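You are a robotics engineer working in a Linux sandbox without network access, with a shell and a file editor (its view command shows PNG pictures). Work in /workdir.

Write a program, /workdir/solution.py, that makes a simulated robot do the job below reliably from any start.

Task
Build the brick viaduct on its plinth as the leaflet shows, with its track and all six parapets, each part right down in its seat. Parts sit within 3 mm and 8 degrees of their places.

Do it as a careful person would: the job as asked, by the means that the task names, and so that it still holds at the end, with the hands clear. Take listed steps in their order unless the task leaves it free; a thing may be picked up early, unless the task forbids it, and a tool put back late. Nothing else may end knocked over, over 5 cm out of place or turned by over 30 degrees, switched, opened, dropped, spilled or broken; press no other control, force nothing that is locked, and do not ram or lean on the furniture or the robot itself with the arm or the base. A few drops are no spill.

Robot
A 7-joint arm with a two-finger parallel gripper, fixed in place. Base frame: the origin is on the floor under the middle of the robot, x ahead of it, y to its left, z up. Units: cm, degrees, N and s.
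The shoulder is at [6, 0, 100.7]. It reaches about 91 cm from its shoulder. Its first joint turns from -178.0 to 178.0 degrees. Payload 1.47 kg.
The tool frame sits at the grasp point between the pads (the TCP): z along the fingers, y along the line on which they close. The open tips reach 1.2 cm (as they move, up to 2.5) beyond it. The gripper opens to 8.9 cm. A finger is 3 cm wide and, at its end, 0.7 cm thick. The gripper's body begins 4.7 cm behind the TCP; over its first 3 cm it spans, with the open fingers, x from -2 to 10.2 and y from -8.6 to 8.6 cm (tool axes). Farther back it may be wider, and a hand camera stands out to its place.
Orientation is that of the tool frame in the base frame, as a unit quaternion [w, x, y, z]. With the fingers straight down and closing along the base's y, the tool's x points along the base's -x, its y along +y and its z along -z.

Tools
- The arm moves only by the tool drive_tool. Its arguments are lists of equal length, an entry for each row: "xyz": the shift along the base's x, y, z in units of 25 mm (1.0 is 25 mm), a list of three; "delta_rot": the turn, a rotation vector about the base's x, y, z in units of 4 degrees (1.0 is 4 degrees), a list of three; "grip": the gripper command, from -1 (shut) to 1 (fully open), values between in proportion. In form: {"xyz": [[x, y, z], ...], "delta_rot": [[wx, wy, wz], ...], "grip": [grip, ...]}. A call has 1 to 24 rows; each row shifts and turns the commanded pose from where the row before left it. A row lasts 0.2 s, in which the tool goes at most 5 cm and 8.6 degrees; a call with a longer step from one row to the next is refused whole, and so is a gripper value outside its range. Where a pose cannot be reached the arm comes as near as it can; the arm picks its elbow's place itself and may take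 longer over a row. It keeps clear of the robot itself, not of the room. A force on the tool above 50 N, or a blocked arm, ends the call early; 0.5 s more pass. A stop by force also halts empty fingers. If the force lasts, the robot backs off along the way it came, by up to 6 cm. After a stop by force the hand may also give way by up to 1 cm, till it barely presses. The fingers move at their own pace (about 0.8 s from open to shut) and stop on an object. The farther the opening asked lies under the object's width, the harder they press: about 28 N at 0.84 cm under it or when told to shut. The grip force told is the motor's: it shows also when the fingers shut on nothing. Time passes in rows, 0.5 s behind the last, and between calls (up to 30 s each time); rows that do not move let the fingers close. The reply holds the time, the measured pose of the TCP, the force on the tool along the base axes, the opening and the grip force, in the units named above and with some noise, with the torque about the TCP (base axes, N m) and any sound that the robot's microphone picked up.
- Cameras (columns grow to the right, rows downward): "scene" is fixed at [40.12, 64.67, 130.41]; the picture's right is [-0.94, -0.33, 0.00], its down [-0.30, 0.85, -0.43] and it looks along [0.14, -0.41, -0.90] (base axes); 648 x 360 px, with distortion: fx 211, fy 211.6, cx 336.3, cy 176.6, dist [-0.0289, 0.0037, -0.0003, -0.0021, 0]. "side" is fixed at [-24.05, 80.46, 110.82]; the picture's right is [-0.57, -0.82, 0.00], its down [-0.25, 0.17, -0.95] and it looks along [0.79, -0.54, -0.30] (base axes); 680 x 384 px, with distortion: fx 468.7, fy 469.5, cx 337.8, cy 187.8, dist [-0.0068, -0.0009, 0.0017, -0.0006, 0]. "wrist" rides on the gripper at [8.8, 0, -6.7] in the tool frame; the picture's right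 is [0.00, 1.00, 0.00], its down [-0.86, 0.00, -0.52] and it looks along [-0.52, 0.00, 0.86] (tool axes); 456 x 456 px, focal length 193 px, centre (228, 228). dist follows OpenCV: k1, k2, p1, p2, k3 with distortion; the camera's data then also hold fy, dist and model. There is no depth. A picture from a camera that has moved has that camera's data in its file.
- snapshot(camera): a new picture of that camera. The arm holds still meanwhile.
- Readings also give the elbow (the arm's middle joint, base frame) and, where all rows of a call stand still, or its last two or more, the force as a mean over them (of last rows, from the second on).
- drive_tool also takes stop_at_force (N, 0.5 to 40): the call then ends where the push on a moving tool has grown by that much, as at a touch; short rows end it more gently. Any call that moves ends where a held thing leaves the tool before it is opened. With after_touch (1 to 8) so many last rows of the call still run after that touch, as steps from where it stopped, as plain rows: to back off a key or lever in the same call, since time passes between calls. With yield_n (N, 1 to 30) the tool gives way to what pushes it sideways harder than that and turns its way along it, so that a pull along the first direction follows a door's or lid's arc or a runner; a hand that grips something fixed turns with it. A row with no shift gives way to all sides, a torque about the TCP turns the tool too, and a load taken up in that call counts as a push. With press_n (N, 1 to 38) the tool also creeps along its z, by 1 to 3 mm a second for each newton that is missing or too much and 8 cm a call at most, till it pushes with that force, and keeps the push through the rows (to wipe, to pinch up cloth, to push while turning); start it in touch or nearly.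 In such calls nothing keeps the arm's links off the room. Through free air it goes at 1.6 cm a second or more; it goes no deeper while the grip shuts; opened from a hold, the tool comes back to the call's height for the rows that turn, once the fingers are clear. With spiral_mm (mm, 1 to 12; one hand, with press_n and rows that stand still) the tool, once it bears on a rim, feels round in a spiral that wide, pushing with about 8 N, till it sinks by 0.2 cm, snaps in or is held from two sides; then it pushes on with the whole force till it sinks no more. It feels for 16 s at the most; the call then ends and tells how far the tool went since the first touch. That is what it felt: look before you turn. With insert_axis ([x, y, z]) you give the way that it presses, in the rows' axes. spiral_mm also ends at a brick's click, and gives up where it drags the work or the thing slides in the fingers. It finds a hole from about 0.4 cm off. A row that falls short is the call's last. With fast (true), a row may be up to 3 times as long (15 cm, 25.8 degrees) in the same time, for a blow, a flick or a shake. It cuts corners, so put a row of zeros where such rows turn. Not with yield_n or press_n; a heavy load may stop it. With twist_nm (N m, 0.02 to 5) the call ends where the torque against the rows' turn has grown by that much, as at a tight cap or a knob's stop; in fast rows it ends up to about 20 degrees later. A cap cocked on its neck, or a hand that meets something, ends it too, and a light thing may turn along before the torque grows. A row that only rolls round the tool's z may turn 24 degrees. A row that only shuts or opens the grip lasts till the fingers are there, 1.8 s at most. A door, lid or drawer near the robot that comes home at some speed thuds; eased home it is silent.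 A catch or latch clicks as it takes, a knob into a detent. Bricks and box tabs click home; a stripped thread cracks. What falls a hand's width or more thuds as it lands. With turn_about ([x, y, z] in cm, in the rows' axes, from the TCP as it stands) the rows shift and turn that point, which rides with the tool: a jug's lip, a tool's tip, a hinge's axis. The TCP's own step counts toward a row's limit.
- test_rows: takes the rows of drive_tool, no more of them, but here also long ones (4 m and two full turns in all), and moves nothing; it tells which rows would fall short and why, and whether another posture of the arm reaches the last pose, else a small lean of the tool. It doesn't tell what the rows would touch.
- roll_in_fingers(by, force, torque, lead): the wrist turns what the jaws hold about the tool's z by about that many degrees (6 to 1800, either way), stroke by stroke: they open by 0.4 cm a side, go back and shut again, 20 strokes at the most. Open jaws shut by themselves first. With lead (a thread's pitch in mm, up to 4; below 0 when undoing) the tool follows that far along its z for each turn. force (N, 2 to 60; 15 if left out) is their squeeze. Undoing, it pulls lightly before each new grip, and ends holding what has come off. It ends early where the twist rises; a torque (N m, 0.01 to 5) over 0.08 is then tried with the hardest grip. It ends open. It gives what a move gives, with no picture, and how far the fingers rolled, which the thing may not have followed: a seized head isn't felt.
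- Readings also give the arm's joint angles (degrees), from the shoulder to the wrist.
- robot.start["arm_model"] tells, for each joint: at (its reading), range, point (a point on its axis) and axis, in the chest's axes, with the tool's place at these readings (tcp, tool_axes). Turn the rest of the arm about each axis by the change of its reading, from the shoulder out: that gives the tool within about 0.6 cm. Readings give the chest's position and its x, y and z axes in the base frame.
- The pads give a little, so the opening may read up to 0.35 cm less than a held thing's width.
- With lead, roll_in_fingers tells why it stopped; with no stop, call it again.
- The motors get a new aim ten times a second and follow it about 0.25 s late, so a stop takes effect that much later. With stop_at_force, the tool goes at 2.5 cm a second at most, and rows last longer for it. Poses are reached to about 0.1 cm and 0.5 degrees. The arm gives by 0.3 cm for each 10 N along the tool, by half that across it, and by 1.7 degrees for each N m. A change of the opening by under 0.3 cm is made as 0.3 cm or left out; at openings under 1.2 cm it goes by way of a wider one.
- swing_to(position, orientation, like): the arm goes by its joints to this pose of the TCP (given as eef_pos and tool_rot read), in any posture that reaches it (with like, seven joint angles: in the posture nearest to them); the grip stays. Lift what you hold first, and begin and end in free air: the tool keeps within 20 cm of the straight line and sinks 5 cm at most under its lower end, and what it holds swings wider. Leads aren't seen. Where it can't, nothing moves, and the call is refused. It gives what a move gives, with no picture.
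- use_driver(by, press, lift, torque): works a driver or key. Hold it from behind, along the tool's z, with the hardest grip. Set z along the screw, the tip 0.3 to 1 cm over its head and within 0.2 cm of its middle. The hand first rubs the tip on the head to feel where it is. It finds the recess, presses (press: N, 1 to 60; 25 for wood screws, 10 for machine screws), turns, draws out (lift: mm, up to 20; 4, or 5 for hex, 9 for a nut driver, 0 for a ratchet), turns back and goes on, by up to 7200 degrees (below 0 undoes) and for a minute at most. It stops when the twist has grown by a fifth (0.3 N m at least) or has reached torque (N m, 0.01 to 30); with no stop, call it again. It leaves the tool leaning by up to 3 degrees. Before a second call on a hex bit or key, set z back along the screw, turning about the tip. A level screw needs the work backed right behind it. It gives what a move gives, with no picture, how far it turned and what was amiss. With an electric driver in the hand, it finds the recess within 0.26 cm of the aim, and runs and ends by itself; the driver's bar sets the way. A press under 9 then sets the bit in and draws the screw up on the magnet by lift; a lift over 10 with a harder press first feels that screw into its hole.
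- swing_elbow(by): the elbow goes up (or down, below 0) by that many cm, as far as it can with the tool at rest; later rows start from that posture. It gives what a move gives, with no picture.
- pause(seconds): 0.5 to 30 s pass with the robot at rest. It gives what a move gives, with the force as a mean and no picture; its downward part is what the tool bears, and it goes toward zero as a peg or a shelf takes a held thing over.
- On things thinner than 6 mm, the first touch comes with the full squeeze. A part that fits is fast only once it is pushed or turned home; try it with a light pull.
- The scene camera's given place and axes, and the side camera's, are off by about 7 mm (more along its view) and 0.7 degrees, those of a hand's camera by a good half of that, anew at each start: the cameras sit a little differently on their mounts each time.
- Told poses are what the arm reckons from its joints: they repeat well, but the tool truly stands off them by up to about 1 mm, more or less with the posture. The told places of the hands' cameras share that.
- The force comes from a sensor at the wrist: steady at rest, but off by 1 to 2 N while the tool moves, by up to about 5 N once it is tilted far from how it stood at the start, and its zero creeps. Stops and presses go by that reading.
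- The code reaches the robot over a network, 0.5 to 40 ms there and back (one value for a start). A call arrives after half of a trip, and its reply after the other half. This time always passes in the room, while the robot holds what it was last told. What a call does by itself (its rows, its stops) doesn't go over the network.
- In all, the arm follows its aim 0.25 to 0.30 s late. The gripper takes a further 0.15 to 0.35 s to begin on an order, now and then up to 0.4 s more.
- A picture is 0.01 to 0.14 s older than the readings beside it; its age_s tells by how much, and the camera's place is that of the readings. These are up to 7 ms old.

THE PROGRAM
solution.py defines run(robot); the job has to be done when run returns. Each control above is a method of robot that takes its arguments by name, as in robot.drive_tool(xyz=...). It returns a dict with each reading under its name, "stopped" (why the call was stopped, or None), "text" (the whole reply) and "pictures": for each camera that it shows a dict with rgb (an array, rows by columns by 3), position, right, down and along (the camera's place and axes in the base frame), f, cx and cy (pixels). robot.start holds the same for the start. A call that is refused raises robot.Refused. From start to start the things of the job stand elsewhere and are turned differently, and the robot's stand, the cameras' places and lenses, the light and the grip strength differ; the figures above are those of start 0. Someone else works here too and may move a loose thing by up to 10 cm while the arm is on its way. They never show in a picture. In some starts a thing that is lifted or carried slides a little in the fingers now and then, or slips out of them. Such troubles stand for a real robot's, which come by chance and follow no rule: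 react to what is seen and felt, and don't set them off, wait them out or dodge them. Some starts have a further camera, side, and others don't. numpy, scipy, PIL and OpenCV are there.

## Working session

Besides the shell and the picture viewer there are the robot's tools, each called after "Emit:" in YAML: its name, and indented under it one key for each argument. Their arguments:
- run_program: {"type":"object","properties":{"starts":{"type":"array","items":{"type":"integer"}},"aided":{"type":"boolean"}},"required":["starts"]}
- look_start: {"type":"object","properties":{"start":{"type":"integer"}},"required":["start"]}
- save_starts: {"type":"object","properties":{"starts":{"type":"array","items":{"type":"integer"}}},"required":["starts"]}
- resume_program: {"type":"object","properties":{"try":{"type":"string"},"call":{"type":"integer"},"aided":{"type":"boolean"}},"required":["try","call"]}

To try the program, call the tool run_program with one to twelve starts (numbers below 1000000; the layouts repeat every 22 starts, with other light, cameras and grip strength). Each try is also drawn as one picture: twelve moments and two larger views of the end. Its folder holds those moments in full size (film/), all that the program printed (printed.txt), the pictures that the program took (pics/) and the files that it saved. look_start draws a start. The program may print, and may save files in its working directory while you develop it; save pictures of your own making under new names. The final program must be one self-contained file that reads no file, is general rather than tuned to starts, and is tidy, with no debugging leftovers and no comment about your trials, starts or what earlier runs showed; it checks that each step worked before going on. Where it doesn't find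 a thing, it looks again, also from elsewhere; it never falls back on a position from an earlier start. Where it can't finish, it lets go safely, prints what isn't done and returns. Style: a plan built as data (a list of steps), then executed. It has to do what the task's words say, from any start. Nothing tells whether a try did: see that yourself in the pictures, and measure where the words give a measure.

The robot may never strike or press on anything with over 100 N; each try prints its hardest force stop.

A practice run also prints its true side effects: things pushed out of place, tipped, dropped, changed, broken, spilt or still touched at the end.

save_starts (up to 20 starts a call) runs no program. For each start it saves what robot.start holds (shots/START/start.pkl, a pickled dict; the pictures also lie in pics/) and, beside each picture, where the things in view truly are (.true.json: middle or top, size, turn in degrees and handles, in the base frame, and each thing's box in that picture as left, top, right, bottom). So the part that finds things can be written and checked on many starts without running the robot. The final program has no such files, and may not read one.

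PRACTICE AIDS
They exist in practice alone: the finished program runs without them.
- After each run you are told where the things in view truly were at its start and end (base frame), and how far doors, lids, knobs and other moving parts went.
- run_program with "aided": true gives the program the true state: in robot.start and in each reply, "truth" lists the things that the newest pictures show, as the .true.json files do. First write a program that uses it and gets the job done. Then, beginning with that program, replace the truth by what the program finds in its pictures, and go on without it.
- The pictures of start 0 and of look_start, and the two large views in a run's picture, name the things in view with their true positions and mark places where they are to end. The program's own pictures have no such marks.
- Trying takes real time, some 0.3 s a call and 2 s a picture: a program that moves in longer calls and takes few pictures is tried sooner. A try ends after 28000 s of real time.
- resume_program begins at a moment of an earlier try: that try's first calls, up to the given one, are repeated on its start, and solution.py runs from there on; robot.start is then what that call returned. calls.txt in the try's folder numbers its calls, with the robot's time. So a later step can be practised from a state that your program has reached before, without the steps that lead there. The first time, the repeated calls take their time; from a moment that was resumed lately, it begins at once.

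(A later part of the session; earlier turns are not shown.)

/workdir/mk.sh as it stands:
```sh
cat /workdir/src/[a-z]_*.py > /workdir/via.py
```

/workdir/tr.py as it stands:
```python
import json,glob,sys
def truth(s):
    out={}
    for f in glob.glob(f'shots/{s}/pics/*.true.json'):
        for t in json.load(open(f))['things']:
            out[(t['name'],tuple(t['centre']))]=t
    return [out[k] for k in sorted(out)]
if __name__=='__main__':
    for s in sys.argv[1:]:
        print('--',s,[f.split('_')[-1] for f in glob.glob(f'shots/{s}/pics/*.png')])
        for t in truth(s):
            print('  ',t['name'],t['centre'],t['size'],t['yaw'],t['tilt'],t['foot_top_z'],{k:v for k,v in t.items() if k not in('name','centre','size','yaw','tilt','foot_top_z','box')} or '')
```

```bash
cd /workdir; cat src/h_plan.py src/i_build.py
```

```text
# ------------------------------------------------------------------------------ choosing a grasp

Grasp = namedtuple("Grasp", "pose width square cost")
Transfer = namedtuple("Transfer", "body grasp opening goal seats cost")
STAND_OFF = 4.0
WIDEST = 7.5


def turns_to_upright(kind, up):
    return _turns_to_upright(kind, tuple(up))


@functools.cache
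def _turns_to_upright(kind, up):
    """How many quarter turns in the fingers bring a part upright when that axis of it points up."""
    closable = np.eye(3)[SHAPES[kind].size < WIDEST]
    reached, turns = [np.array(up)], 0
    while not any(direction[2] > 0.9 for direction in reached):
        reached = [sign * np.cross(axis, direction) for direction in reached for axis in closable for sign in (1, -1)
                   if abs(axis @ direction) < 0.1]
        turns += 1
    return turns


def up_axis(body, leave_out=None):
    """The part's own axis, with its sign, that points up the most."""
    up = body.pose[2, :3] * (np.arange(3) != leave_out)
    return np.sign(up) * (np.abs(up) == np.abs(up).max())


def pad_contact(shape, tool):
    """Where the pads of a tool at this pose in the part's frame meet it: ends along y, area and middle."""
    points, _, _, area = shape.fine_skin
    x, y, z = apply(invert(tool), points).T
    under = (np.abs(x) < 1.3) & (z < 0) & (z > -2.8)
    if under.sum() < 10:
        return 0.0, 0.0, 0.0, shape.middle
    low, high = y[under].min(), y[under].max()
    sides = under & (y < low + 0.06), under & (y > high - 0.06)
    return low, high, area * min(side.sum() for side in sides), sum(points[side].mean(0) for side in sides) / 2


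def grasps_along(shape, axis, up, approach, closing, offsets):
    """Grasps across one axis, over the face that looks along up, at several places and depths."""
    across = np.eye(3)[axis]
    along, sideways = np.cross(across, up), np.cross(closing, approach)
    height, length = shape.size @ np.abs(up), shape.size @ np.abs(along)
    skew = np.degrees(np.arccos(min(abs(closing @ across), 1)))
    deepest = height - min(0.2, 0.25 * height)
    depths = {min(depth, deepest) for depth in ((0.45, 0.65, 0.85, 1.1, 1.5) if height < 3 else (1.4, 2.2, 3.2, 4.2))}
    for offset, depth in itertools.product(offsets, sorted(depths)):
        tip = shape.middle + up * (height / 2 - depth + 1.5 * abs(sideways @ up))
        tip += along * (offset * length + (approach @ along) * min(1.2, depth / 2))
        tool = frame(np.column_stack([sideways, closing, approach]), tip)
        low, high, area, middle = pad_contact(shape, tool)
        if area > 0.25 if skew < 1 else np.ptp(pad_contact(shape, tool @ shift(0, 0, -0.15))[:2]) > 0.95 * shape.size[axis]:
            tool = tool @ shift(0, (low + high) / 2, -tip_reach(min(high - low, OPEN)))
            cost = 0.35 * abs((middle - shape.middle) @ along) + 0.7 * (axis != 1)
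            cost += 0.7 / np.sqrt(area) if skew < 1 else 1 + (skew / 18) ** 2 + 0.5 / depth
            yield from (Grasp(tool @ spin(Z, side), high - low, skew < 1, cost) for side in (0, 180))


def grasps_of(body, outward=None):
    """Ways to hold a part, as tool poses in its frame.

    Square grasps lie flat on two faces. Given the way out from the robot, skew ones are added,
    which keep the tool upright or lean it outward whichever way the part lies.
    """
    grasps = []
    for axis in np.flatnonzero(body.shape.size < WIDEST):
        across = np.eye(3)[axis]
        for quarter, tilt in itertools.product(range(0, 360, 90), (0, 10, -10, 20, -20, 32, -32, 44, -44)):
            up = apply(spin(across, quarter), np.roll(across, 1)).round()
            approach = apply(spin(across, tilt), -up)
            if abs(body.pose[2, axis]) < 0.72 and body.pose[2, :3] @ approach < -0.3:
                grasps += grasps_along(body.shape, axis, up, approach, across, (0, 0.18, -0.18, 0.33, -0.33))
        for tilt, roll in itertools.product((0, 15, 25, 35, 45) if outward is not None else (), range(0, 180, 12)):
            turn = (invert(body.pose) @ spin(np.cross(outward, Z), tilt) @ spin(Z, roll) @ spin(X, 180))[:3, :3]
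            if 0.66 < abs(turn[axis, 1]) < 0.995:
                grasps += grasps_along(body.shape, axis, up_axis(body, axis), turn[:, 2], turn[:, 1], (0, 0.25, -0.25))
    return grasps


def slant_cost(tool):
    return (tilt_of(-tool[:3, 2]) / 35) ** 2


class Planner:
    """Chooses how to take a part and where to put it: in its seat if it can, else nearer to that."""

    def __init__(self, world):
        self.world, self.arm = world, world.hand.arm
        self.failed = []

    def reach_cost(self, tool, obstacles, lift):
        """The cost of a pose and of the ways to it and from it, or None."""
        angles = self.arm.solve(tool)
        if angles is None or any(self.arm.solve(pose, angles) is None
                                 for pose in (tool @ shift(0, 0, -STAND_OFF), shift(0, 0, lift) @ tool)):
            return None
        return self.arm.strain(angles) if clearance(self.arm.forearm(angles), obstacles) > 1 else None

    def room(self, tool, width, obstacles, sides):
        """The widest of the openings that leaves the hand room on its way in, and a cost for tightness."""
        way = [tool @ shift(0, 0, -back) for back in (0, STAND_OFF / 2, STAND_OFF)]
        way = np.array(way + [shift(0, 0, rise) @ pose for pose in (way[0], way[-1]) for rise in (3, 7)])
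        for side in sides:
            opening = max(width + 2 * side, 1.3)
            gap = clearance(solids(hand_boxes(opening, width), way), obstacles, 0.5)
            if gap > 0.1 and opening < OPEN:
                return opening, 1.5 * (0.5 - gap) + 0.8 * (sides[0] - side)
        return None, None

    def picks(self, body, grasps, extra_cost):
        """The grasps that can be had on the part as it lies, cheapest first, with opening and cost."""
        obstacles, own = self.world.obstacles(without=body), body.solids()
        costs = [grasp.cost + slant_cost(body.pose @ grasp.pose) + extra_cost(grasp) for grasp in grasps]
        for index in np.argsort(costs):
            if np.isinf(costs[index]):
                return
            grasp = grasps[index]
            tool = body.pose @ grasp.pose
            opening, tightness = self.room(tool, grasp.width, obstacles, (0.9, 0.6, 0.35))
            if opening is None or clearance(solids(hand_boxes(grasp.width + 0.4), tool), own) < 0.1:
                continue
            if (strain := self.reach_cost(tool, obstacles, 5)) is not None:
                again = sum(np.abs(tool - pose).max() < 0.6 for pose in self.failed)
                yield grasp, opening, costs[index], tightness + strain + 1.5 * again

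    def to_seat(self, body, seat, proud):
        """The best transfer of a part into its seat, where it may be let go that much proud."""
        obstacles, best = self.world.obstacles(without=body), None
        goals = [seat] if body.kind == "abutment" else [seat, seat @ spin(Z, 180)]

        def at_seat(grasp):
            tool = seat @ grasp.pose
            return slant_cost(tool) if grasp.square and tilt_of(-tool[:3, 2]) < 40 else np.inf

        for grasp, opening, base, extra in self.picks(body, grasps_of(body), at_seat):
            if best and base > best.cost:
                break
            for goal in goals:
                tool = shift(0, 0, proud) @ goal @ grasp.pose
                release, tightness = self.room(tool, grasp.width, obstacles, (0.4,))
                if release and (strain := self.reach_cost(tool, obstacles, 7)) is not None:
                    roll = np.linalg.norm(turn_between(body.pose, goal)) / 400
                    if not best or base + extra + tightness + strain + roll < best.cost:
                        best = Transfer(body, grasp, opening, goal, True, base + extra + tightness + strain + roll)
        return best

    def free_spots(self, body, count=4):
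        """Roomy places on the board at a handy reach."""
        obstacles, spots = self.world.obstacles(without=body)[len(SURROUNDINGS):], []
        for x, y in itertools.product(range(-36, 37, 3), np.arange(-14.5, 6, 2.5)):
            place = self.world.site @ shift(x, y, 0)
            gaps = [clearance(solids(np.array([[(-0.1, -0.1, low), (0.1, 0.1, 15)]]), place), obstacles, enough)
                    for low, enough in ((0.1, 8), (3, 14))]
            if gaps[0] > 3:
                reach = np.linalg.norm((place[:3, 3] - self.arm.points[0])[:2])
                spots.append((abs(reach - 52) / 4 - sum(gaps) + np.linalg.norm(place[:3, 3] - body.middle) / 40, place))
        chosen = []
        for _, place in sorted(spots, key=lambda spot: spot[0]):
            if len(chosen) < count and all(np.linalg.norm((place - other)[:3, 3]) > 7 for other in chosen):
                chosen.append(place)
        return chosen

    def rests(self, body, grasp):
        """The ways to stand a part held so, cheapest first; one that is not nearer to upright is dear."""
        now = turns_to_upright(body.kind, up_axis(body))
        ways = [(9 * (now > 0) + 1.5, frame(body.pose[:3, :3]))]
        for up in np.vstack([np.eye(3), -np.eye(3)]):
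            if turns_to_upright(body.kind, up) < max(now, 1) and up @ grasp.pose[:3, 2] < -0.25:
                ways.append((0, aligning(up, Z)))
        return sorted(((cost + 0.6 * slant_cost(turn @ grasp.pose), turn) for cost, turn in ways), key=lambda way: way[0])

    def place_for(self, body, grasp, spots=None, limit=np.inf):
        """The cost and the pose of the best place on the board for a part held so, or None."""
        obstacles, best = self.world.obstacles(without=body), None
        for (base, turn), (rank, spot), yaw in itertools.product(
                self.rests(body, grasp), enumerate(spots or self.free_spots(body)), range(0, 360, 45)):
            if base + 0.3 * rank > (best[0] if best else limit):
                continue
            stood = body.at(spot @ spin(Z, yaw) @ turn @ shift(-body.shape.middle))
            stood = stood.at(shift(0, 0, spot[2, 3] - stood.bottom) @ stood.pose)
            tool = stood.pose @ grasp.pose
            release, tightness = self.room(tool, grasp.width, obstacles, (0.6,))
            if not release or clearance(stood.hull(), obstacles[len(SURROUNDINGS):]) < 1.5:
                continue
            if (strain := self.reach_cost(tool, obstacles, 4)) is not None:
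                cost = base + 0.3 * rank + tightness + strain + 0.5 * abs(self.bearing(tool) @ tool[:3, 1])
                if cost < (best[0] if best else limit):
                    best = cost, stood.pose
        return best

    def to_board(self, body):
        """The best transfer to a free place on the board."""
        spots, best = self.free_spots(body), None
        picks = self.picks(body, grasps_of(body, self.bearing(body.pose)), lambda grasp: self.rests(body, grasp)[0][0])
        for grasp, opening, base, extra in itertools.islice(picks, 30):
            if best and base > best.cost - 0.5:
                break
            taking = base + extra - self.rests(body, grasp)[0][0]
            if place := self.place_for(body, grasp, spots, best.cost - taking if best else np.inf):
                best = Transfer(body, grasp, opening, place[1], False, taking + place[0])
        return best

    def easiest(self, kind, seat, proud):
        """The loose part of that kind to take next."""
        def effort(body):
            direct = self.to_seat(body, seat, proud)
            return direct.cost if direct else 20 + np.linalg.norm(body.middle - self.arm.points[0])
        return min((body for body in self.world.loose if body.kind == kind), key=effort)

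    def bearing(self, pose):
        return unit((pose[:3, 3] - self.arm.points[0]) * (1, 1, 0))

    def choose(self, body, seat, proud):
        """Straight into the seat, unless a stop on the board makes for a much better hold."""
        direct = self.to_seat(body, seat, proud)
        if direct and direct.cost < 6:
            return direct
        staged = self.to_board(body)
        return staged if staged and (not direct or staged.cost + 4 < direct.cost) else direct


# ------------------------------------------------------------------------------------ the plan

Step = namedtuple("Step", "name kind place rests_on")
SPANS = {"left": -9.0, "middle": 0.0, "right": 9.0}
LEGS = ["left abutment", "left pier", "right pier", "right abutment"]

PLAN = [
    Step("left abutment", "abutment", shift(-14.5, 0, 1.4), []),
    Step("right abutment", "abutment", shift(14.5, 0, 1.4) @ spin(Z, 180), []),
    Step("left pier", "pier", shift(-4.5, 0, 1.4), []),
    Step("right pier", "pier", shift(4.5, 0, 1.4), []),
    *(Step(f"{span} arch", "arch", shift(x, 0, 7.55), LEGS[i:i + 2]) for i, (span, x) in enumerate(SPANS.items())),
    *(Step(f"{span} deck", "deck", shift(x, 0, 11.95), [f"{span} arch"]) for span, x in SPANS.items()),
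    Step("left track", "track", shift(-6.8, 0, 12.83), ["left deck", "middle deck"]),
    Step("right track", "track", shift(6.8, 0, 12.83), ["right deck", "middle deck"]),
    *(Step(f"{side} {span} parapet", "parapet", shift(x, y, 12.75), [f"{span} deck"])
      for side, y in (("far", 2.3), ("near", -2.3)) for span, x in SPANS.items()),
]
PLACES = {step.name: step.place for step in PLAN}

# Per kind: the height over its seat from which it is lined up, and how proud it may be let go.
Fit = namedtuple("Fit", "hover proud")
FITS = {"abutment": Fit(1.8, 0), "pier": Fit(1.8, 0), "arch": Fit(6.6, 0), "deck": Fit(2.6, 0),
        "track": Fit(2.4, 0.25), "parapet": Fit(2.5, 0)}
PROBES = [(0, 0), (0, 0), (0, 0.13), (0, -0.13), (0.17, 0), (-0.17, 0),
          (0.15, 0.15), (-0.15, -0.15), (0.15, -0.15), (-0.15, 0.15), (0, 0.28), (0, -0.28), (0.35, 0), (-0.35, 0)]
TRIES_PER_STEP = 10


# --------------------------------------------------------------------------------- doing the job

class Builder:
    def __init__(self, robot):
        self.hand = Hand(robot)
        self.world = World(self.hand, [step.kind for step in PLAN])
        self.planner = Planner(self.world)

    def seat_of(self, step, view=None):
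        """Where the step's part belongs, going by what it rests on, as seen in this view if one is given."""
        world, seats = self.world, []
        supports = [(world.seated[name], PLACES[name]) for name in step.rests_on] or [(Body(PLINTH, world.site), np.eye(4))]
        for support, place in supports:
            if view:
                others = [body for body in world.fixed() + [self.hand.load] if body.distance(support) > 1e-6]
                support = fit_edges(support, [view], others, (0.12, 0.12, 0.005, 0.02, 0.02, 0.4), radii=(2.5, 2, 1.5))[0]
            seats += [pose @ invert(place) @ step.place for pose in (support.pose, support.pose @ spin(Z, 180))
                      if pose[:3, 0] @ (world.site @ place)[:3, 0] > 0]
        seat = world.site @ step.place
        move = np.mean([(other - seat)[:3, 3] for other in seats], 0) * (1, 1, 0)
        return shift(move) @ seat @ spin(Z, np.mean([turn_between(seat, other)[2] for other in seats]))

    def check_hold(self, view, loosely=False):
        """Finds how the held part sits in the fingers, which it may have slid or turned in."""
        hand, world = self.hand, self.world
        load, axes = hand.held.at(view.tool @ hand.held.pose), view.tool[:3, :3]
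        known = world.fixed() + world.loose
        fits = [fit_edges(load, [view], known, (0.12, 0.06, 0.05, 0.3, 0.5, 0.4), axes, (2.5, 2, 1.5, 1.5))]
        evidence = Evidence([view], world.site, world.palette, known, grounded=False)
        closing = None if loosely else np.abs(hand.held.pose[1, :3]).argmax()
        slack = (1, 0.3, 1, 8, 15, 8) if loosely else (0.5, 0.06, 0.3, 0.3, 5, 0.4)
        for start in [load] + [evidence.search(load, closing, reach, rounds=9) for reach in (0.5, 1.2)]:
            slid, support = fit_edges(start, [view], known, slack, axes, (2.5, 2, 1.5, 1.5))
            fits.append((slid, support - 0.07 * (not loosely)))
        load, support = max(fits, key=lambda fit: fit[1] + 0.3 * evidence.quality(fit[0])[0])
        if DEBUG: DEBUG('hold', hand.held, load.at(invert(view.tool) @ load.pose), [round(f[1],2) for f in fits])
        if support > 0.35:
            hand.held = load.at(invert(view.tool) @ load.pose)

    def sight(self, body):
        """A last look at a part from where the hand is about to go down on it."""
        view = self.hand.look(self.world.mount)
        others = self.world.fixed() + [other for other in self.world.loose if other is not body]
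        seen, support = fit_edges(body, [view], others, (0.15, 0.15, 0.02, 0.3, 0.3, 1), radii=(3, 2, 1.5))
        if DEBUG: DEBUG('sight', body, seen, support)
        if support < 0.35 and len(view.edges_of(body, others)[0]) > 25:
            raise Setback(f"a {body.kind} has been moved")
        return seen if support > 0.5 else body

    def take(self, transfer):
        hand, world, grasp = self.hand, self.world, transfer.grasp
        tool = transfer.body.pose @ grasp.pose
        self.planner.failed.append(tool)
        hand.grip(transfer.opening)
        hand.travel(tool @ shift(0, 0, -STAND_OFF), world.obstacles())
        body = self.sight(transfer.body)
        tool = body.pose @ grasp.pose
        hand.centre_on(tool @ shift(0, 0, -STAND_OFF))
        if hand.drive(hand.aim @ shift(0, 0, STAND_OFF), step=0.4, touch=5):
            if np.linalg.norm((hand.pose - tool)[:3, 3]) > 0.3:
                hand.drive(hand.aim @ shift(0, 0, -2))
                raise Setback(f"the fingers met something on the way to a {body.kind}")
            hand.drive(hand.aim @ shift(0, 0, -0.12))
        least = body.shape.size[np.abs(grasp.pose[:3, 1]).argmax()] if not grasp.square else grasp.width
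        hand.grip(least - 1.3)
        width = hand.reading["width"]
        if not max(least - 0.45, 0.12) < width < grasp.width + 0.3 or hand.reading["grip_force"] < 8:
            raise Setback(f"the fingers missed a {body.kind}")
        held = invert(hand.pose) @ body.pose
        if grasp.square or width < least + 0.03:
            closing = held[:3, np.abs(held[1, :3]).argmax()]
            held = about(apply(held, body.shape.middle), aligning(closing * np.sign(closing[1]), Y)) @ held
            held[1, 3] -= np.mean(pad_contact(body.shape, invert(held) @ shift(0, 0, tip_reach(width)))[:2])
        world.loose.remove(transfer.body)
        hand.held, hand.held_width = body.at(held), width
        if hand.nudge(0, 0, 1.5, step=0.4, touch=20):
            raise Setback(f"a {body.kind} does not come free")
        self.planner.failed.pop()

    def let_go(self, side):
        """Opens a little and draws back; returns the part where it was left."""
        hand = self.hand
        body = hand.load
        hand.grip(max(hand.held_width + 0.1 + 2 * side, 1.3))
        hand.drive(hand.aim @ shift(0, 0, -STAND_OFF), step=1.0)
        return body

    def stand(self, loosely=False):
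        """Stands the held part on a free place of the board."""
        hand, world = self.hand, self.world
        hand.drive(*(pose for pose, _ in hand.arm.rise(hand.aim, hand.angles, hand.aim[2, 3] + 2)))
        self.check_hold(hand.look(world.mount), loosely)
        place = self.planner.place_for(hand.load, Grasp(invert(hand.held.pose), hand.held_width, True, 0))
        if place is None:
            raise Setback("there is no place to put the part down")
        goal = place[1]
        hand.travel(shift(0, 0, 3) @ goal @ invert(hand.held.pose), world.obstacles())
        self.check_hold(hand.look(world.mount))
        hand.drive(shift(0, 0, 1) @ goal @ invert(hand.held.pose), step=0.4, touch=3)
        hand.nudge(0, 0, -2, step=0.1, touch=2.5)
        world.loose.append(self.let_go(0.6))

    def insert(self, step, goal):
        """Lines the held part up over its seat and lowers it, feeling round if it lands on the rim."""
        hand, world, fit = self.hand, self.world, FITS[step.kind]
        flip = spin(Z, 180 * (goal[:3, 0] @ self.seat_of(step)[:3, 0] < 0))
        hand.travel(shift(0, 0, fit.hover) @ goal @ invert(hand.held.pose), world.obstacles())
        for probe in PROBES:
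            view = hand.look(world.mount)
            self.check_hold(view)
            seat = self.seat_of(step, view)
            tool = seat @ shift(*probe, 0) @ flip @ invert(hand.held.pose)
            if tilt_of(-tool[:3, 2]) > 50:
                break
            hand.centre_on(shift(0, 0, fit.hover - 0.5) @ tool)
            touched = hand.nudge(0, 0, 0.15 - fit.hover, step=0.18, touch=3.5)
            gap = hand.load.pose[2, 3] - seat[2, 3]
            if DEBUG: DEBUG('insert', step, probe, gap, touched, seat)
            if gap < 0.2 + 0.2 * fit.proud:
                return self.let_go(0.4)
            hand.drive(shift(0, 0, fit.hover + tool[2, 3] - hand.aim[2, 3]) @ hand.aim, step=1.0)
        raise Setback(f"the {step.name} does not go into its seat")

    def judge(self, step, body, views):
        """The part as the views show it if it is right down in its seat, else None."""
        seat = self.seat_of(step)
        seat = min((body.at(seat), body.at(seat @ spin(Z, 180))), key=body.distance)
        others = fixtures(self.world.site) + [other for name, other in self.world.seated.items() if name != step.name]
        starts = [body.pose] + [seat.pose @ shift(0, 0, rise) @ spin(Y, pitch) for rise, pitch in
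                                ((0, 0), (0.4, 0), (0.25, 3), (0.25, -3))]
        seen, support = max((fit_edges(body.at(pose), views, others, radii=(2.5, 2, 1.5, 1.5)) for pose in starts),
                            key=lambda fit: fit[1])
        ends = body.shape.hull[1] * np.array([(1, 0.5, 0), (-1, 0.5, 0), (1, -0.5, 0), (-1, -0.5, 0)])
        off = np.abs((apply(seen.pose, ends) - apply(seat.pose, ends)) @ self.world.site[:3, :3])
        if DEBUG: DEBUG('judge', step, seen, support, off.max(0))
        if support > 0.45 and off[:, 2].max() < 0.22 and off[:, :2].max() < 0.4:
            return fit_edges(levelled(seen, seat.pose[2, 3]), views, others, LEVEL, radii=(2, 1.5))[0]
        return None

    def verify(self, step, body):
        self.hand.grip(OPEN)
        top = apply(body.pose, body.shape.hull[1] * (0, 0, 0.6))
        views = self.world.views_of(top, 19, (-135, -20), slant=38)
        if seated := self.judge(step, body, views):
            self.world.seated[step.name] = seated
            return
        self.world.loose.append(body)
        self.world.review(views, self.world.area_round(body), body)
        raise Setback(f"the {step.name} is not down in its seat")

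    def advance(self, step, attempt):
        """Moves one part: into the step's seat, or else to where that is easier."""
        world, planner, proud = self.world, self.planner, FITS[step.kind].proud
        if not any(body.kind == step.kind for body in world.loose):
            raise Setback(f"no {step.kind} is in sight")
        seat = self.seat_of(step)
        body = planner.easiest(step.kind, seat, proud)
        body = world.inspect(body, np.add((-150, -30) if up_axis(body)[2] > 0 else (-170, -80, 10), 50 * attempt))
        transfer = planner.choose(body, seat, proud)
        if DEBUG: DEBUG('plan', step, body, transfer)
        if transfer is None:
            raise Setback(f"a {step.kind} cannot be grasped")
        self.take(transfer)
        if transfer.seats:
            self.verify(step, self.insert(step, transfer.goal))
        else:
            self.stand(loosely=not transfer.grasp.square)

    def recover(self, attempt):
        """Frees the hand, and looks for whatever has gone astray."""
        hand = self.hand
        if hand.held is not None:
            self.stand()
        elif hand.reading["width"] < hand.order + 0.3 or hand.reading["grip_force"] > 5:
            hand.grip(hand.reading["width"] + 1.2)
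            hand.drive(hand.aim @ shift(0, 0, -STAND_OFF), step=1.0)
        if self.world.missing():
            self.world.survey(turn=25 * attempt)

    def do(self, step):
        for attempt in range(TRIES_PER_STEP):
            try:
                self.advance(step, attempt)
            except Setback as setback:
                print(f"{step.name}: {setback}")
                try:
                    self.recover(attempt)
                except Setback as second:
                    print(f"{step.name}: {second}")
            if step.name in self.world.seated:
                return


def run(robot):
    builder = Builder(robot)
    builder.world.explore()
    for step in PLAN:
        if all(name in builder.world.seated for name in step.rests_on):
            builder.do(step)
    print("not done:", [step.name for step in PLAN if step.name not in builder.world.seated])
```

```bash
cd /workdir; sh mk.sh; python -c "import via"; cat lay.py | head -40; ls runs
```

```text
import sys,numpy as np
from tr import truth
for s in range(22):
    T=truth(s); tr=[t for t in T if 'track' in t['name']]
    c=np.mean([t['centre'][:2] for t in tr],0); y=np.radians(tr[0]['yaw']); u=np.array([np.cos(y),np.sin(y)]); v=np.array([-u[1],u[0]]); c=c+15.5*v
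    print('--',s,'plinth',c.round(1),tr[0]['yaw'],'r',round(np.hypot(c[0]-6,c[1])))
    o=[]
    for t in T:
        if 'track' in t['name']: continue
        p=np.array(t['centre'][:2])-c
        o.append('%s(%.0f,%.0f,%.1f y%d t%d r%d)'%(t['name'].replace('viaduct ','')[:3],p@u,p@v,t['centre'][2],(t['yaw']-tr[0]['yaw']+180)%360-180,t['tilt'],np.hypot(t['centre'][0]-6,t['centre'][1])))
    print(' '.join(o))
002_start1
004_start0
005_start14
006_start14
007_start14
008_start14
009_start14
010_start14
011_start0
011_start1
011_start2
011_start3
012_start11
012_start12
012_start13
012_start15
012_start17
012_start18
012_start19
012_start20
012_start4
012_start5
012_start7
012_start9
```

Emit:
run_program:
  starts: [10,8]
  aided: true

```text
start 10: the program ran to its end; ended at 3326 s after 2358 calls; force stops 0; side effects: none; picture: runs/013_start10/film.png
truly, at the start (base frame, cm): viaduct abutment middle [32.0, 45.7, 81.6], turned -115.0 degrees; viaduct pier middle [26.2, 60.4, 80.6], turned -73.0 degrees; viaduct track middle [35.4, 26.9, 76.3], turned -45.0 degrees; viaduct abutment middle [39.5, 53.9, 81.6], turned 100.0 degrees; viaduct pier middle [33.1, 58.7, 80.6], turned 50.0 degrees; viaduct track middle [47.4, 14.8, 76.3], turned -45.0 degrees; viaduct arch middle [75.0, 18.4, 77.6], turned -45.0 degrees; deck slab middle [11.5, 46.5, 75.8], turned -153.0 degrees; parapet wall middle [58.4, 1.7, 76.4], turned -45.0 degrees; parapet wall middle [66.8, -6.6, 76.4], turned -45.0 degrees; viaduct arch middle [81.3, 3.5, 77.6], turned 64.0 degrees; deck slab middle [20.9, 43.5, 75.8], turned 45.0 degrees; parapet wall middle [61.2, 4.5, 76.4], turned -45.0 degrees; parapet wall middle [74.7, -10.6, 74.8], turned 41.0 degrees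; viaduct arch middle [73.2, 8.1, 77.6], turned -45.0 degrees; deck slab middle [26.9, 37.5, 75.8], turned 45.0 degrees
truly, at the end (base frame, cm): viaduct abutment middle [42.1, 42.1, 83.0], turned -45.0 degrees; viaduct pier middle [49.2, 35.0, 82.0], turned -45.0 degrees; viaduct track middle [27.1, 51.6, 75.6], turned 8.0 degrees; viaduct abutment middle [62.6, 21.6, 83.0], turned 135.0 degrees; viaduct pier middle [55.5, 28.7, 82.0], turned 135.0 degrees; viaduct track middle [57.2, 27.1, 88.5], turned -45.0 degrees; viaduct arch middle [52.4, 31.9, 85.2], turned -45.0 degrees; deck slab middle [46.0, 38.3, 87.8], turned 135.0 degrees; parapet wall middle [54.0, 33.4, 88.8], turned -45.0 degrees; parapet wall middle [60.3, 27.1, 88.8], turned -45.0 degrees; viaduct arch middle [58.7, 25.5, 85.2], turned 135.0 degrees; deck slab middle [52.4, 31.8, 87.8], turned 135.0 degrees; parapet wall middle [47.6, 40.0, 88.8], turned -45.0 degrees; parapet wall middle [44.4, 36.7, 88.8], turned -45.0 degrees; viaduct arch middle [46.0, 38.3, 85.2], turned -45.0 degrees; deck slab middle [58.7, 25.5, 87.8], turned -45.0 degrees
left arch: the left arch is not down in its seat
middle arch: the middle arch is not down in its seat
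middle deck: a deck has been moved
left track: the fingers missed a track
left track: the fingers missed a track
left track: the left track is not down in its seat
left track: a track cannot be grasped
left track: the fingers missed a track
left track: the fingers missed a track
left track: the fingers missed a track
left track: the fingers missed a track
left track: the fingers missed a track
right track: the right track is not down in its seat
right track: the fingers missed a track
right track: the fingers missed a track
right track: a track cannot be grasped
right track: a track cannot be grasped
right track: the fingers missed a track
right track: the fingers missed a track
right track: a track is not where it was
right track: the fingers missed a track
far right parapet: the far right parapet is not down in its seat
far right parapet: the far right parapet does not go into its seat
far right parapet: the far right parapet does not go into its seat
far right parapet: the far right parapet does not go into its seat
far right parapet: the far right parapet does not go into its seat
far right parapet: the far right parapet does not go into its seat
far right parapet: the far right parapet does not go into its seat
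far right parapet: the far right parapet does not go into its seat
far right parapet: the far right parapet does not go into its seat
far right parapet: the far right parapet does not go into its seat
near middle parapet: the near middle parapet is not down in its seat
near right parapet: the hand fell short
near right parapet: the hand fell short
near right parapet: a parapet is not where it was
near right parapet: no parapet is in sight
near right parapet: no parapet is in sight
near right parapet: no parapet is in sight
near right parapet: no parapet is in sight
near right parapet: no parapet is in sight
near right parapet: no parapet is in sight
near right parapet: no parapet is in sight
near right parapet: no parapet is in sight
not done: ['left track', 'right track', 'far right parapet', 'near right parapet']
calls 2358 sim 3326 real 3269 cpu 292

start 8: the program ran to its end; ended at 1711 s after 1205 calls; force stops 1, the hardest at 55 N; side effects: none; picture: runs/013_start8/film.png
truly, at the start (base frame, cm): viaduct abutment middle [44.5, 6.1, 81.6], turned -96.0 degrees; viaduct pier middle [47.9, 15.3, 80.6], turned -89.0 degrees; viaduct track middle [34.0, -11.0, 76.3], turned -90.0 degrees; viaduct abutment middle [55.5, 12.3, 81.6], turned -15.0 degrees; viaduct pier middle [54.2, 4.5, 80.6], turned 120.0 degrees; viaduct track middle [34.0, -28.0, 76.3], turned -90.0 degrees; viaduct arch middle [56.0, -45.0, 77.6], turned -90.0 degrees; deck slab middle [33.7, 23.4, 75.8], turned 60.0 degrees; parapet wall middle [32.5, -45.1, 76.4], turned -90.0 degrees; parapet wall middle [32.9, -66.2, 74.8], turned -141.0 degrees; viaduct arch middle [50.5, -59.0, 77.6], turned -48.0 degrees; deck slab middle [31.4, 12.4, 75.8], turned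 160.0 degrees; parapet wall middle [36.5, -45.1, 76.4], turned -90.0 degrees; parapet wall middle [44.0, -65.9, 74.8], turned -167.0 degrees; viaduct arch middle [47.6, -49.3, 77.6], turned -19.0 degrees; deck slab middle [35.5, 2.5, 75.8], turned 0.0 degrees
truly, at the end (base frame, cm): viaduct abutment middle [49.5, -5.0, 83.0], turned -90.0 degrees; viaduct pier middle [49.5, -15.0, 82.0], turned -90.0 degrees; viaduct track middle [47.7, 16.9, 75.6], turned -1.0 degrees; viaduct abutment middle [49.5, -34.0, 83.0], turned 89.0 degrees; viaduct pier middle [49.5, -24.0, 82.0], turned 90.0 degrees; viaduct track middle [49.4, -12.7, 88.5], turned -90.0 degrees; viaduct arch middle [49.5, -10.6, 85.2], turned -90.0 degrees; deck slab middle [49.4, -10.5, 87.8], turned 90.0 degrees; parapet wall middle [51.2, -10.5, 88.8], turned -90.0 degrees; parapet wall middle [51.8, -28.5, 88.8], turned -89.0 degrees; viaduct arch middle [49.5, -28.5, 85.2], turned -90.0 degrees; deck slab middle [49.5, -28.5, 87.8], turned 90.0 degrees; parapet wall middle [37.3, -10.7, 75.5], turned 84.0 degrees; parapet wall middle [47.2, -28.5, 88.8], turned 91.0 degrees; viaduct arch middle [49.5, -19.5, 85.2], turned -90.0 degrees; deck slab middle [49.4, -19.5, 87.8], turned 91.0 degrees
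left arch: the part left the fingers
right track: the right track is not down in its seat
right track: the fingers missed a track
right track: the part left the fingers
right track: the fingers missed a track
right track: a track is not where it was
right track: the fingers missed a track
right track: the fingers missed a track
far left parapet: the far left parapet is not down in its seat
far left parapet: the hand fell short
near left parapet: the near left parapet is not down in its seat
near left parapet: the hand fell short
near left parapet: the hand fell short
near left parapet: the near left parapet does not go into its seat
near left parapet: the hand fell short
near left parapet: no parapet is in sight
near left parapet: there is no free way
near left parapet: no parapet is in sight
near left parapet: there is no free way
near left parapet: no parapet is in sight
near left parapet: there is no free way
near left parapet: no parapet is in sight
near left parapet: there is no free way
near left parapet: no parapet is in sight
near left parapet: there is no free way
near left parapet: no parapet is in sight
near left parapet: there is no free way
near middle parapet: no parapet is in sight
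near middle parapet: there is no free way
near middle parapet: no parapet is in sight
near middle parapet: there is no free way
near middle parapet: no parapet is in sight
near middle parapet: there is no free way
near middle parapet: no parapet is in sight
near middle parapet: there is no free way
near middle parapet: no parapet is in sight
near middle parapet: there is no free way
near middle parapet: no parapet is in sight
near middle parapet: there is no free way
near middle parapet: no parapet is in sight
near middle parapet: there is no free way
near middle parapet: no parapet is in sight
near middle parapet: there is no free way
near middle parapet: no parapet is in sight
near middle parapet: there is no free way
near middle parapet: no parapet is in sight
near right parapet: the part left the fingers
not done: ['right track', 'near left parapet', 'near middle parapet']
calls 1205 sim 1711 real 1535 cpu 162
```

```bash
cd /workdir; head -c 14000 runs/013_start10/diag.txt
```

```text
  38   59    confirm dec(-30.57,-14.01,0.61 y90 t0) [0.85, 0.78, 262.26] err[-0.12, -0.03, 0.04] tilt0
  38   59    confirm dec(-22.04,-14.03,0.60 y90 t0) [0.77, 0.75, 256.72] err[-0.07, -0.03, 0.04] tilt0
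  38   59    confirm dec(-39.40,-18.48,0.60 y72 t0) [0.78, 0.71, 250.68] err[-0.18, 0.01, 0.04] tilt0
  38   59    confirm arc(31.49,-2.08,2.40 y-0 t0) [0.82, 0.78, 247.51] err[-0.1, 0.08, 0.03] tilt0
  38   59    confirm arc(40.52,0.42,2.40 y109 t0) [0.85, 0.72, 238.42] err[-0.06, 0.12, 0.03] tilt0
  38   59    confirm abu(-24.70,6.50,6.55 y145 t0) [0.66, 0.66, 268.1] err[-0.09, -0.01, 0.19] tilt0
  38   59    confirm abu(-24.18,-4.57,6.45 y-70 t0) [0.74, 0.65, 269.76] err[-0.04, 0.02, 0.09] tilt0
  38   59    confirm pie(-38.72,1.71,5.45 y152 t0) [0.71, 0.68, 196.55] err[-0.1, -0.03, 0.09] tilt0
  38   59    confirm tra(-8.43,-15.51,1.10 y-0 t0) [0.7, 0.72, 177.64] err[0.03, 0.01, 0.04] tilt0
  38   59    confirm tra(8.51,-15.51,1.10 y-0 t0) [0.68, 0.63, 176.07] err[-0.07, 0.11, 0.04] tilt0
  38   59    confirm arc(25.54,6.46,2.40 y-0 t0) [0.77, 0.73, 154.85] err[-0.06, 0.05, 0.04] tilt0
  38   59    confirm pie(-32.64,5.40,5.57 y96 t0) [0.62, 0.77, 137.46] err[-0.11, -0.0, 0.2] tilt0
  38   59    confirm par(33.72,-6.62,0.75 y174 t4) [0.51, 0.8, 49.18] 
  38   59    confirm par(45.81,-14.34,-0.35 y86 t0) [0.31, 0.72, 55.87] err[-0.04, 0.01, 0.08] tilt0
  38   59    confirm par(25.60,-13.08,1.15 y-0 t0) [-0.01, 0.81, 49.27] err[-0.03, 0.1, -0.02] tilt0
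  38   59    confirm par(37.43,-9.08,1.15 y-0 t0) [-0.05, 0.85, 47.74] 
  38   59    confirm par(25.58,-17.11,1.15 y-0 t0) [0.01, 0.79, 45.31] err[-0.04, 0.03, -0.02] tilt0
  38   59    confirm par(37.43,-17.12,1.15 y0 t0) [0.05, 0.74, 47.55] err[-0.0, -0.03, -0.02] tilt0
  43   88    confirm abu(-24.14,-4.54,6.45 y-70 t0) [0.76, 0.65, 95.75] err[-0.01, 0.04, 0.08] tilt0
  43   88 PLAN left abutment abu(-24.14,-4.54,6.45 y-70 t0) seat cost 0.6 w5.2 o7.0 t0>0 sq1
  46   93   sight [-0.0, -0.05, -0.0] 0.61 err[0.03, 0.0, 0.08] tilt0
  54  103   hold [-0.01, 0.02, 0.03] [0.0, 0.1, 0.1] [0.72, 0.66, 0.65, 0.28] err[0.0, 0.02, 0.03] tilt0
  57  106   insert (0, 0) gap 0.79 True seat [0.04, 0.12] F [0.2, 0.2, -0.1] w 5.19
  59  107   hold [-0.01, 0.0, 0.02] [0.1, 0.0, 0.1] [0.71, 0.64, 0.64, 0.3] err[0.02, 0.06, 0.02] tilt0
  61  111   insert (0, 0) gap -0.02 True seat [0.02, -0.03] F [0.0, -0.1, -0.2] w 5.19
  68  125   judge abu(-14.49,0.02,7.87 y0 t0) 0.66 [0.01, 0.05, 0.02] err[-0.05, 0.03, 0.1] tilt0
  75  135    confirm abu(-24.69,6.48,6.45 y145 t0) [0.72, 0.63, 84.81] err[-0.09, -0.03, 0.08] tilt0
  75  135 PLAN right abutment abu(-24.69,6.48,6.45 y145 t0) seat cost 0.5 w5.2 o7.0 t0>0 sq1
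  78  141   sight [0.04, 0.01, -0.0] 0.62 err[-0.07, -0.0, 0.08] tilt0
  86  153   hold [0.0, 0.0, 0.01] [0.2, -0.0, -0.0] [0.65, 0.58, 0.56, 0.34] err[-0.04, 0.07, 0.05] tilt0
  88  157   insert (0, 0) gap -0.03 True seat [0.04, 0.1] F [0.0, 0.1, -0.2] w 5.19
  95  169   judge abu(14.49,-0.07,7.88 y180 t0) 0.65 [0.03, 0.04, 0.05] err[0.0, 0.08, 0.11] tilt0
 102  184    confirm pie(-38.69,1.63,5.45 y152 t0) [0.78, 0.64, 54.88] err[-0.07, -0.11, 0.08] tilt0
 102  184 PLAN left pier pie(-38.69,1.63,5.45 y152 t0) seat cost 0.4 w4.9 o6.7 t0>0 sq1
 105  190   sight [0.08, 0.03, -0.01] 0.78 err[-0.04, -0.03, 0.08] tilt0
 113  201   hold [-0.01, 0.01, 0.04] [0.1, -0.0, -0.0] [0.79, 0.75, 0.55, 0.15] err[0.02, 0.07, -0.01] tilt0
 115  204   insert (0, 0) gap 0.59 True seat [0.13, 0.07] F [0.0, 0.2, -1.0] w 4.88
 117  204   hold [-0.01, 0.0, 0.02] [0.0, 0.0, -0.0] [0.78, 0.71, 0.34, 0.13] err[0.01, 0.12, 0.02] tilt0
 120  209   insert (0, 0) gap -0.05 True seat [0.01, -0.01] F [0.0, 0.2, 0.1] w 4.88
 131  224   judge pie(-4.49,0.04,6.74 y180 t1) 0.57 [0.05, 0.02, 0.13] err[-0.02, 0.14, -0.03] tilt0
 136  237    confirm pie(-32.62,5.39,5.45 y95 t0) [0.71, 0.76, 53.76] err[-0.1, -0.0, 0.08] tilt0
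 136  237 PLAN right pier pie(-32.62,5.39,5.45 y95 t0) seat cost 0.5 w4.9 o6.7 t0>0 sq1
 141  244   sight [-0.04, -0.07, -0.01] 0.64 err[-0.08, -0.08, 0.08] tilt0
 149  257   hold [0.05, 0.01, 0.02] [0.1, 0.0, 0.0] [0.78, 0.72, 0.28, -0.07] err[-0.01, 0.08, 0.01] tilt0
 151  260   insert (0, 0) gap 0.0 True seat [-0.04, -0.09] F [0.4, -0.1, 0.1] w 4.88
 162  278   judge pie(4.54,-0.04,6.86 y-180 t0) 0.68 [0.03, 0.03, 0.02] err[-0.04, 0.08, 0.1] tilt0
 169  289    confirm arc(31.49,-2.16,2.40 y-0 t0) [0.87, 0.66, 82.67] err[-0.1, 0.0, 0.03] tilt0
 169  289    confirm par(45.62,-14.41,-0.30 y89 t170) [0.13, 0.82, 12.9] err[-0.23, -0.05, 0.13] tilt0
 169  289 PLAN left arch arc(31.49,-2.16,2.40 y-0 t0) seat cost 0.4 w4.0 o5.8 t0>0 sq1
 172  296   sight [0.11, -0.01, 0.01] 0.89 err[-0.02, 0.08, 0.04] tilt0
 181  308   hold [0.02, 0.03, -0.02] [-0.0, -0.1, 0.0] [0.79, 0.79, 0.78, 0.79] err[0.04, 0.04, 0.03] tilt0
 184  318   insert (0, 0) gap 0.06 True seat [0.03, 0.01] F [0.1, 0.1, 0.1] w 4.02
 194  331   judge arc(-8.80,-0.04,10.10 y0 t1) 0.74 [0.14, 0.09, 0.22] err[0.12, -0.01, 0.14] tilt0
 194  331    confirm arc(-8.95,-0.01,10.00 y-0 t0) [0.25, 0.72, 81.54] err[-0.02, 0.02, 0.04] tilt0
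 194  331 !! left arch: the left arch is not down in its seat
 201  341    confirm arc(-9.00,-0.03,9.94 y0 t0) [0.44, 0.81, 78.96] err[-0.07, -0.01, -0.02] tilt0
 201  341 PLAN left arch arc(-9.00,-0.03,9.94 y0 t0) seat cost 0.4 w4.0 o5.8 t0>0 sq1
 205  347   sight [0.22, 0.0, 0.02] 0.67 err[0.08, 0.15, -0.01] tilt0
 213  356   hold [0.09, 0.02, -0.02] [0.0, -0.0, 0.1] [0.79, 0.78, 0.77, 0.77] err[-0.03, 0.08, -0.06] tilt0
 217  366   insert (0, 0) gap 0.02 True seat [0.02, 0.0] F [0.0, -0.1, 0.2] w 4.02
 227  379   judge arc(-9.00,0.13,9.97 y-0 t1) 0.65 [0.03, 0.14, 0.04] err[-0.01, 0.23, 0.0] tilt0
 233  392    confirm arc(25.52,6.44,2.40 y-0 t0) [0.87, 0.85, 83.0] err[-0.08, 0.04, 0.03] tilt0
 233  392 PLAN middle arch arc(25.52,6.44,2.40 y-0 t0) seat cost 0.6 w4.0 o5.8 t10>10 sq1
 238  397   sight [-0.13, 0.03, -0.03] 0.71 err[-0.19, -0.04, 0.01] tilt0
 246  408   hold [-0.15, 0.02, -0.1] [0.0, -0.7, 0.0] [0.65, 0.61, 0.79, 0.72] err[-0.03, 0.01, 0.16] tilt0
 249  417   insert (0, 0) gap 0.19 True seat [0.06, 0.0] F [0.2, 0.2, 0.1] w 4.02
 259  430   judge arc(-0.12,-0.11,10.18 y-1 t3) 0.76 [0.09, 0.18, 0.42] err[-0.25, -0.06, 0.21] tilt0
 259  430    confirm arc(0.06,0.05,9.99 y-0 t1) [0.28, 0.71, 81.85] err[-0.07, 0.1, 0.03] tilt0
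 259  430 !! middle arch: the middle arch is not down in its seat
 266  438    confirm arc(-0.01,-0.03,9.86 y0 t0) [0.44, 0.8, 78.95] err[-0.14, 0.02, -0.1] tilt0
 266  438 PLAN middle arch arc(-0.01,-0.03,9.86 y0 t0) seat cost 0.4 w4.0 o5.8 t0>0 sq1
 269  444   sight [0.11, -0.01, 0.02] 0.73 err[-0.06, 0.09, -0.09] tilt0
 277  453   hold [0.03, 0.03, -0.06] [0.1, 0.1, -0.1] [0.79, 0.73, 0.71, 0.71] err[-0.06, 0.1, -0.07] tilt0
 280  462   insert (0, 0) gap 0.0 True seat [0.06, -0.06] F [0.3, 0.1, 0.2] w 4.02
 290  476   judge arc(0.01,0.01,9.95 y-0 t2) 0.69 [0.05, 0.12, 0.06] err[-0.04, 0.13, -0.01] tilt0
 297  485    confirm arc(40.62,0.39,2.51 y109 t0) [0.92, 0.84, 79.71] err[0.04, 0.09, 0.14] tilt0
 297  485    confirm par(45.83,-14.32,-0.23 y86 t2) [0.59, 0.82, 17.34] err[-0.02, 0.04, 0.2] tilt0
 297  485 PLAN right arch arc(40.62,0.39,2.51 y109 t0) seat cost 2.4 w4.0 o5.8 t32>32 sq1
 302  494   sight [-0.13, 0.08, -0.01] 0.72 err[-0.1, 0.05, 0.13] tilt0
 311  506   hold [0.04, 0.01, -0.0] [0.1, -0.0, -0.1] [0.78, 0.72, 0.73, 0.22] err[-0.06, 0.04, 0.11] tilt0
 314  515   insert (0, 0) gap 0.18 True seat [-0.03, -0.04] F [0.5, -0.4, 0.6] w 4.02
 325  534   judge arc(8.93,-0.02,9.90 y-180 t1) 0.79 [0.07, 0.08, 0.08] err[-0.04, 0.11, -0.06] tilt0
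 332  545    confirm dec(-39.37,-18.44,0.60 y72 t0) [0.86, 0.82, 95.22] err[-0.15, 0.05, 0.03] tilt0
 332  545 PLAN left deck dec(-39.37,-18.44,0.60 y72 t0) seat cost 0.7 w5.6 o7.4 t0>0 sq1
 335  550   sight [-0.03, -0.07, 0.01] 0.81 err[-0.12, -0.02, 0.05] tilt0
 343  560   hold [0.0, 0.02, 0.0] [-0.0, 0.1, 0.1] [0.8, 0.73, 0.73, 0.14] err[-0.03, -0.05, 0.03] tilt1
 345  564   insert (0, 0) gap 0.4 True seat [0.09, 0.08] F [0.1, 0.0, -0.6] w 5.62
 347  565   hold [0.0, 0.0, 0.0] [-0.0, 0.1, 0.0] [0.8, 0.73, 0.73, 0.17] err[-0.06, 0.01, 0.07] tilt1
 349  569   insert (0, 0) gap 0.02 True seat [0.05, 0.07] F [-0.5, -0.5, 0.5] w 5.62
 360  584   judge dec(-8.94,0.10,12.57 y-0 t1) 0.77 [0.07, 0.02, 0.06] err[-0.09, 0.05, 0.0] tilt0
 367  594    confirm dec(-22.07,-13.99,0.60 y90 t0) [0.91, 0.88, 97.06] err[-0.11, 0.01, 0.03] tilt0
 367  594 PLAN middle deck dec(-22.07,-13.99,0.60 y90 t0) seat cost 0.7 w5.6 o7.4 t0>0 sq1
 372  601   sight [0.12, -0.13, -0.01] 0.17 err[1.12, -2.75, 0.03] tilt0
 372  601 !! middle deck: a deck has been moved
 379  611    confirm dec(-30.52,-13.97,0.60 y90 t0) [0.94, 0.87, 94.48] err[-0.08, 0.01, 0.04] tilt0
 379  611    confirm dec(-23.12,-11.19,0.60 y90 t0) [0.94, 0.85, 92.72] err[-0.1, 0.05, 0.04] tilt0
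 379  611 PLAN middle deck dec(-30.52,-13.97,0.60 y90 t0) seat cost 1.3 w5.6 o7.4 t0>0 sq1
 382  619   sight [0.01, 0.01, 0.02] 0.84 err[-0.08, 0.03, 0.05] tilt0
 390  633   hold [0.04, 0.02, 0.01] [0.1, 0.2, 0.2] [0.82, 0.75, 0.25, 0.1] err[-0.07, 0.09, -0.02] tilt0
 392  637   insert (0, 0) gap 0.05 True seat [0.07, -0.0] F [0.0, -0.3, 0.5] w 5.62
 399  645   judge dec(0.10,0.04,12.60 y-180 t0) 0.84 [0.07, 0.09, 0.07] err[-0.03, 0.09, 0.04] tilt0
 405  658    confirm dec(-23.17,-11.22,0.60 y90 t0) [0.9, 0.91, 97.9] err[-0.16, 0.01, 0.04] tilt0
 405  658 PLAN right deck dec(-23.17,-11.22,0.60 y90 t0) seat cost 0.7 w5.6 o7.4 t0>0 sq1
 410  665   sight [0.05, -0.0, 0.02] 0.8 err[-0.12, 0.05, 0.06] tilt0
 418  676   hold [-0.04, 0.03, 0.01] [0.1, 0.1, 0.1] [0.81, 0.74, 0.74, -0.07] err[-0.07, 0.06, 0.03] tilt0
 420  680   insert (0, 0) gap 0.82 True seat [-0.08, -0.06] F [-0.1, 0.1, 0.9] w 5.62
 422  681   hold [0.0, 0.0, 0.0] [0.0, 0.1, 0.0] [0.81, 0.74, 0.74, -0.07] err[-0.1, 0.03, 0.01] tilt0
 424  684   insert (0, 0) gap 0.83 True seat [-0.07, -0.05] F [0.1, 0.1, 0.8] w 5.62
 426  686   hold [0.0, -0.0, 0.0] [0.0, 0.1, -0.0] [0.82, 0.75, 0.75, -0.07] err[-0.09, 0.02, 0.02] tilt0
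 428  689   insert (0, 0.13) gap 0.83 True seat [-0.02, -0.1] F [0.3, 0.2, 0.2] w 5.62
 430  690   hold [0.0, -0.0, 0.0] [0.0, 0.0, 0.0] [0.82, 0.75, 0.75, -0.07] err[-0.01, 0.01, 0.07] tilt0
 432  694   insert (0, -0.13) gap 0.04 True seat [-0.01, -0.08] F [0.4, 0.1, 0.5] w 5.62
 441  708   judge dec(9.01,-0.16,12.56 y0 t0) 0.75 [0.08, 0.09, 0.03] err[-0.03, 0.05, -0.01] tilt0
 448  719    confirm tra(8.52,-15.49,1.10 y-1 t0) [0.83, 0.66, 66.09] err[-0.06, 0.13, 0.03] tilt0
 448  719 PLAN left track tra(8.52,-15.49,1.10 y-1 t0) seat cost 1.2 w2.5 o4.3 t0>0 sq1
 451  722   sight [-0.06, -0.0, 0.01] 0.85 err[-0.1, 0.09, 0.04] tilt0
 455  727 !! left track: the fingers missed a track
 462  737    confirm tra(-8.42,-15.48,1.24 y-0 t0) [0.79, 0.81, 66.64] err[0.04, 0.03, 0.17] tilt0
 462  737 PLAN left track tra(-8.42,-15.48,1.24 y-0 t0) seat cost 1.2 w2.5 o4.3 t0>0 sq1
 465  740   sight [-0.05, -0.01, 0.0] 0.4 err[0.01, -0.01, 0.17] tilt0
 468  745 !! left track: the fingers missed a track
 475  754    confirm tra(-8.52,-15.76,1.10 y-0 t0) [0.72, 0.78, 66.75] err[-0.06, 0.03, 0.04] tilt0
 475  754 PLAN left track tra(-8.52,-15.76,1.10 y-0 t0) seat cost 1.2 w2.5 o4.3 t0>0 sq1
 478  760   sight [0.01, 0.07, 0.0] 0.7 err[-0.1, 0.09, 0.04] tilt0
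 486  770   hold [-0.03, 0.03, -0.01] [-0.0, 0.1, 0.0] [0.91, 0.84, 0.85, 0.84] err[-0.11, 0.06, 0.1] tilt0
 488  774   insert (0, 0) gap 0.06 True seat [0.06, 0.04] F [0.1, -0.1, 0.3] w 2.5
 499  792   judge tra(-6.82,0.25,12.95 y0 t3) 0.76 [0.1, 0.23, 0.39] err[-0.09, 0.2, -0.32] tilt0
 499  792    confirm tra(-6.80,0.27,12.88 y-0 t3) [0.83, 0.78, 61.4] err[-0.07, 0.23, -0.38] tilt0
 499  792 !! left track: the left track is not down in its seat
 507  801    confirm tra(8.45,-15.48,1.10 y-0 t0) [0.83, 0.76, 64.08] err[-0.06, 0.07, 0.04] tilt0
 507  801 PLAN left track tra(8.45,-15.48,1.10 y-0 t0) tra(-36.00,-9.50,0.40 y-45 t0) cost 1.3 w2.5 o4.3 t0>0 sq1
 510  805   sight [0.02, -0.05, 0.01] 0.83 err[-0.01, 0.05, 0.04] tilt0
 516  812   hold [-0.0, 0.03, -0.02] [-0.0, 0.1, 0.1] [0.92, 0.85, 0.86, 0.37] err[-0.03, 0.03, 0.1] tilt0
 520  818   hold [0.0, -0.0, -0.0] [-0.0, -0.0, -0.0] [0.94, 0.87, 0.83, 0.83] err[-0.09, 0.07, 0.09] tilt1
 530  834    confirm tra(-6.68,-0.01,13.17 y-0 t0) [0.85, 0.74, 63.87] err[0.05, -0.05, -0.1] tilt0
 530  834 PLAN left track tra(-6.68,-0.01,13.17 y-0 t0) None
 530  834 !! left track: a track cannot be grasped
 537  844    confirm tra(-6.75,0.07,13.34 y-0 t0) [0.82, 0.82, 66.67] err[-0.02, 0.03, 0.08] tilt0
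 537  844    confirm par(33.72,-6.33,2.41 y162 t37) [-0.22, 0.98, 1.47] 
 537  844    confirm par(37.46,-9.04,1.15 y-1 t0) [-0.48, 0.94, 6.87] 
 537  844    confirm par(37.46,-9.04,1.15 y-1 t0) [-0.48, 0.94, 6.87] 
 537  844    confirm par(37.40,-12.74,1.15 y-0 t0) [-0.7, 0.83, 7.32] 
 537  844    confirm par(25.60,-13.04,1.15 y0 t0) [0.0, 0.95, 0.0] err[-0.03, 0.14, -0.02] tilt0
 537  844    confirm par(25.62,-17.07,1.15 y-0 t0) [0.0, 0.92, 0.0] err[-0.0, 0.07, -0.02] tilt0
 537  844    confirm par(37.45,-17.06,1.15 y-0 t0) [0.0, 0.87, 0.0] err[0.02, 0.03, -0.02] tilt0
 537  844 PLAN left track tra(-6.75,0.07,13.34 y-0 t0) seat cost 1.8 w2.5 o4.3 t0>0 sq1
 540  852   sight [-0.01, -0.01, 0.0] 0.76 err[-0.02, 0.01, 0.08] tilt0
 543  856 !! left track: the fingers missed a track
 570  898    confirm par(33.68,-6.68,0.85 y175 t0) [0.35, 0.81, 49.25] 
 570  898    confirm par(37.40,-9.07,1.15 y-0 t0) [-0.03, 0.81, 48.7] 
 575  904    confirm tra(-6.87,0.06,13.49 y-0 t2) [0.79, 0.79, 66.37] err[-0.21, 0.09, 0.22] tilt0
 575  904 PLAN left track tra(-6.87,0.06,13.49 y-0 t2) seat cost 1.7 w2.5 o4.3 t2>0 sq1
 578  912   sight [-0.04, 0.0, -0.0] 0.69 err[-0.24, 0.06, 0.22] tilt0
 581  917 !! left track: the fingers missed a track
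 588  924    confirm tra(-6.90,0.13,13.33 y-1 t3) [0.9, 0.81, 65.53] err[-0.24, 0.02, 0.06] tilt0
 588  924 PLAN left track tra(-6.90,0.13,13.33 y-1 t3) tra
```

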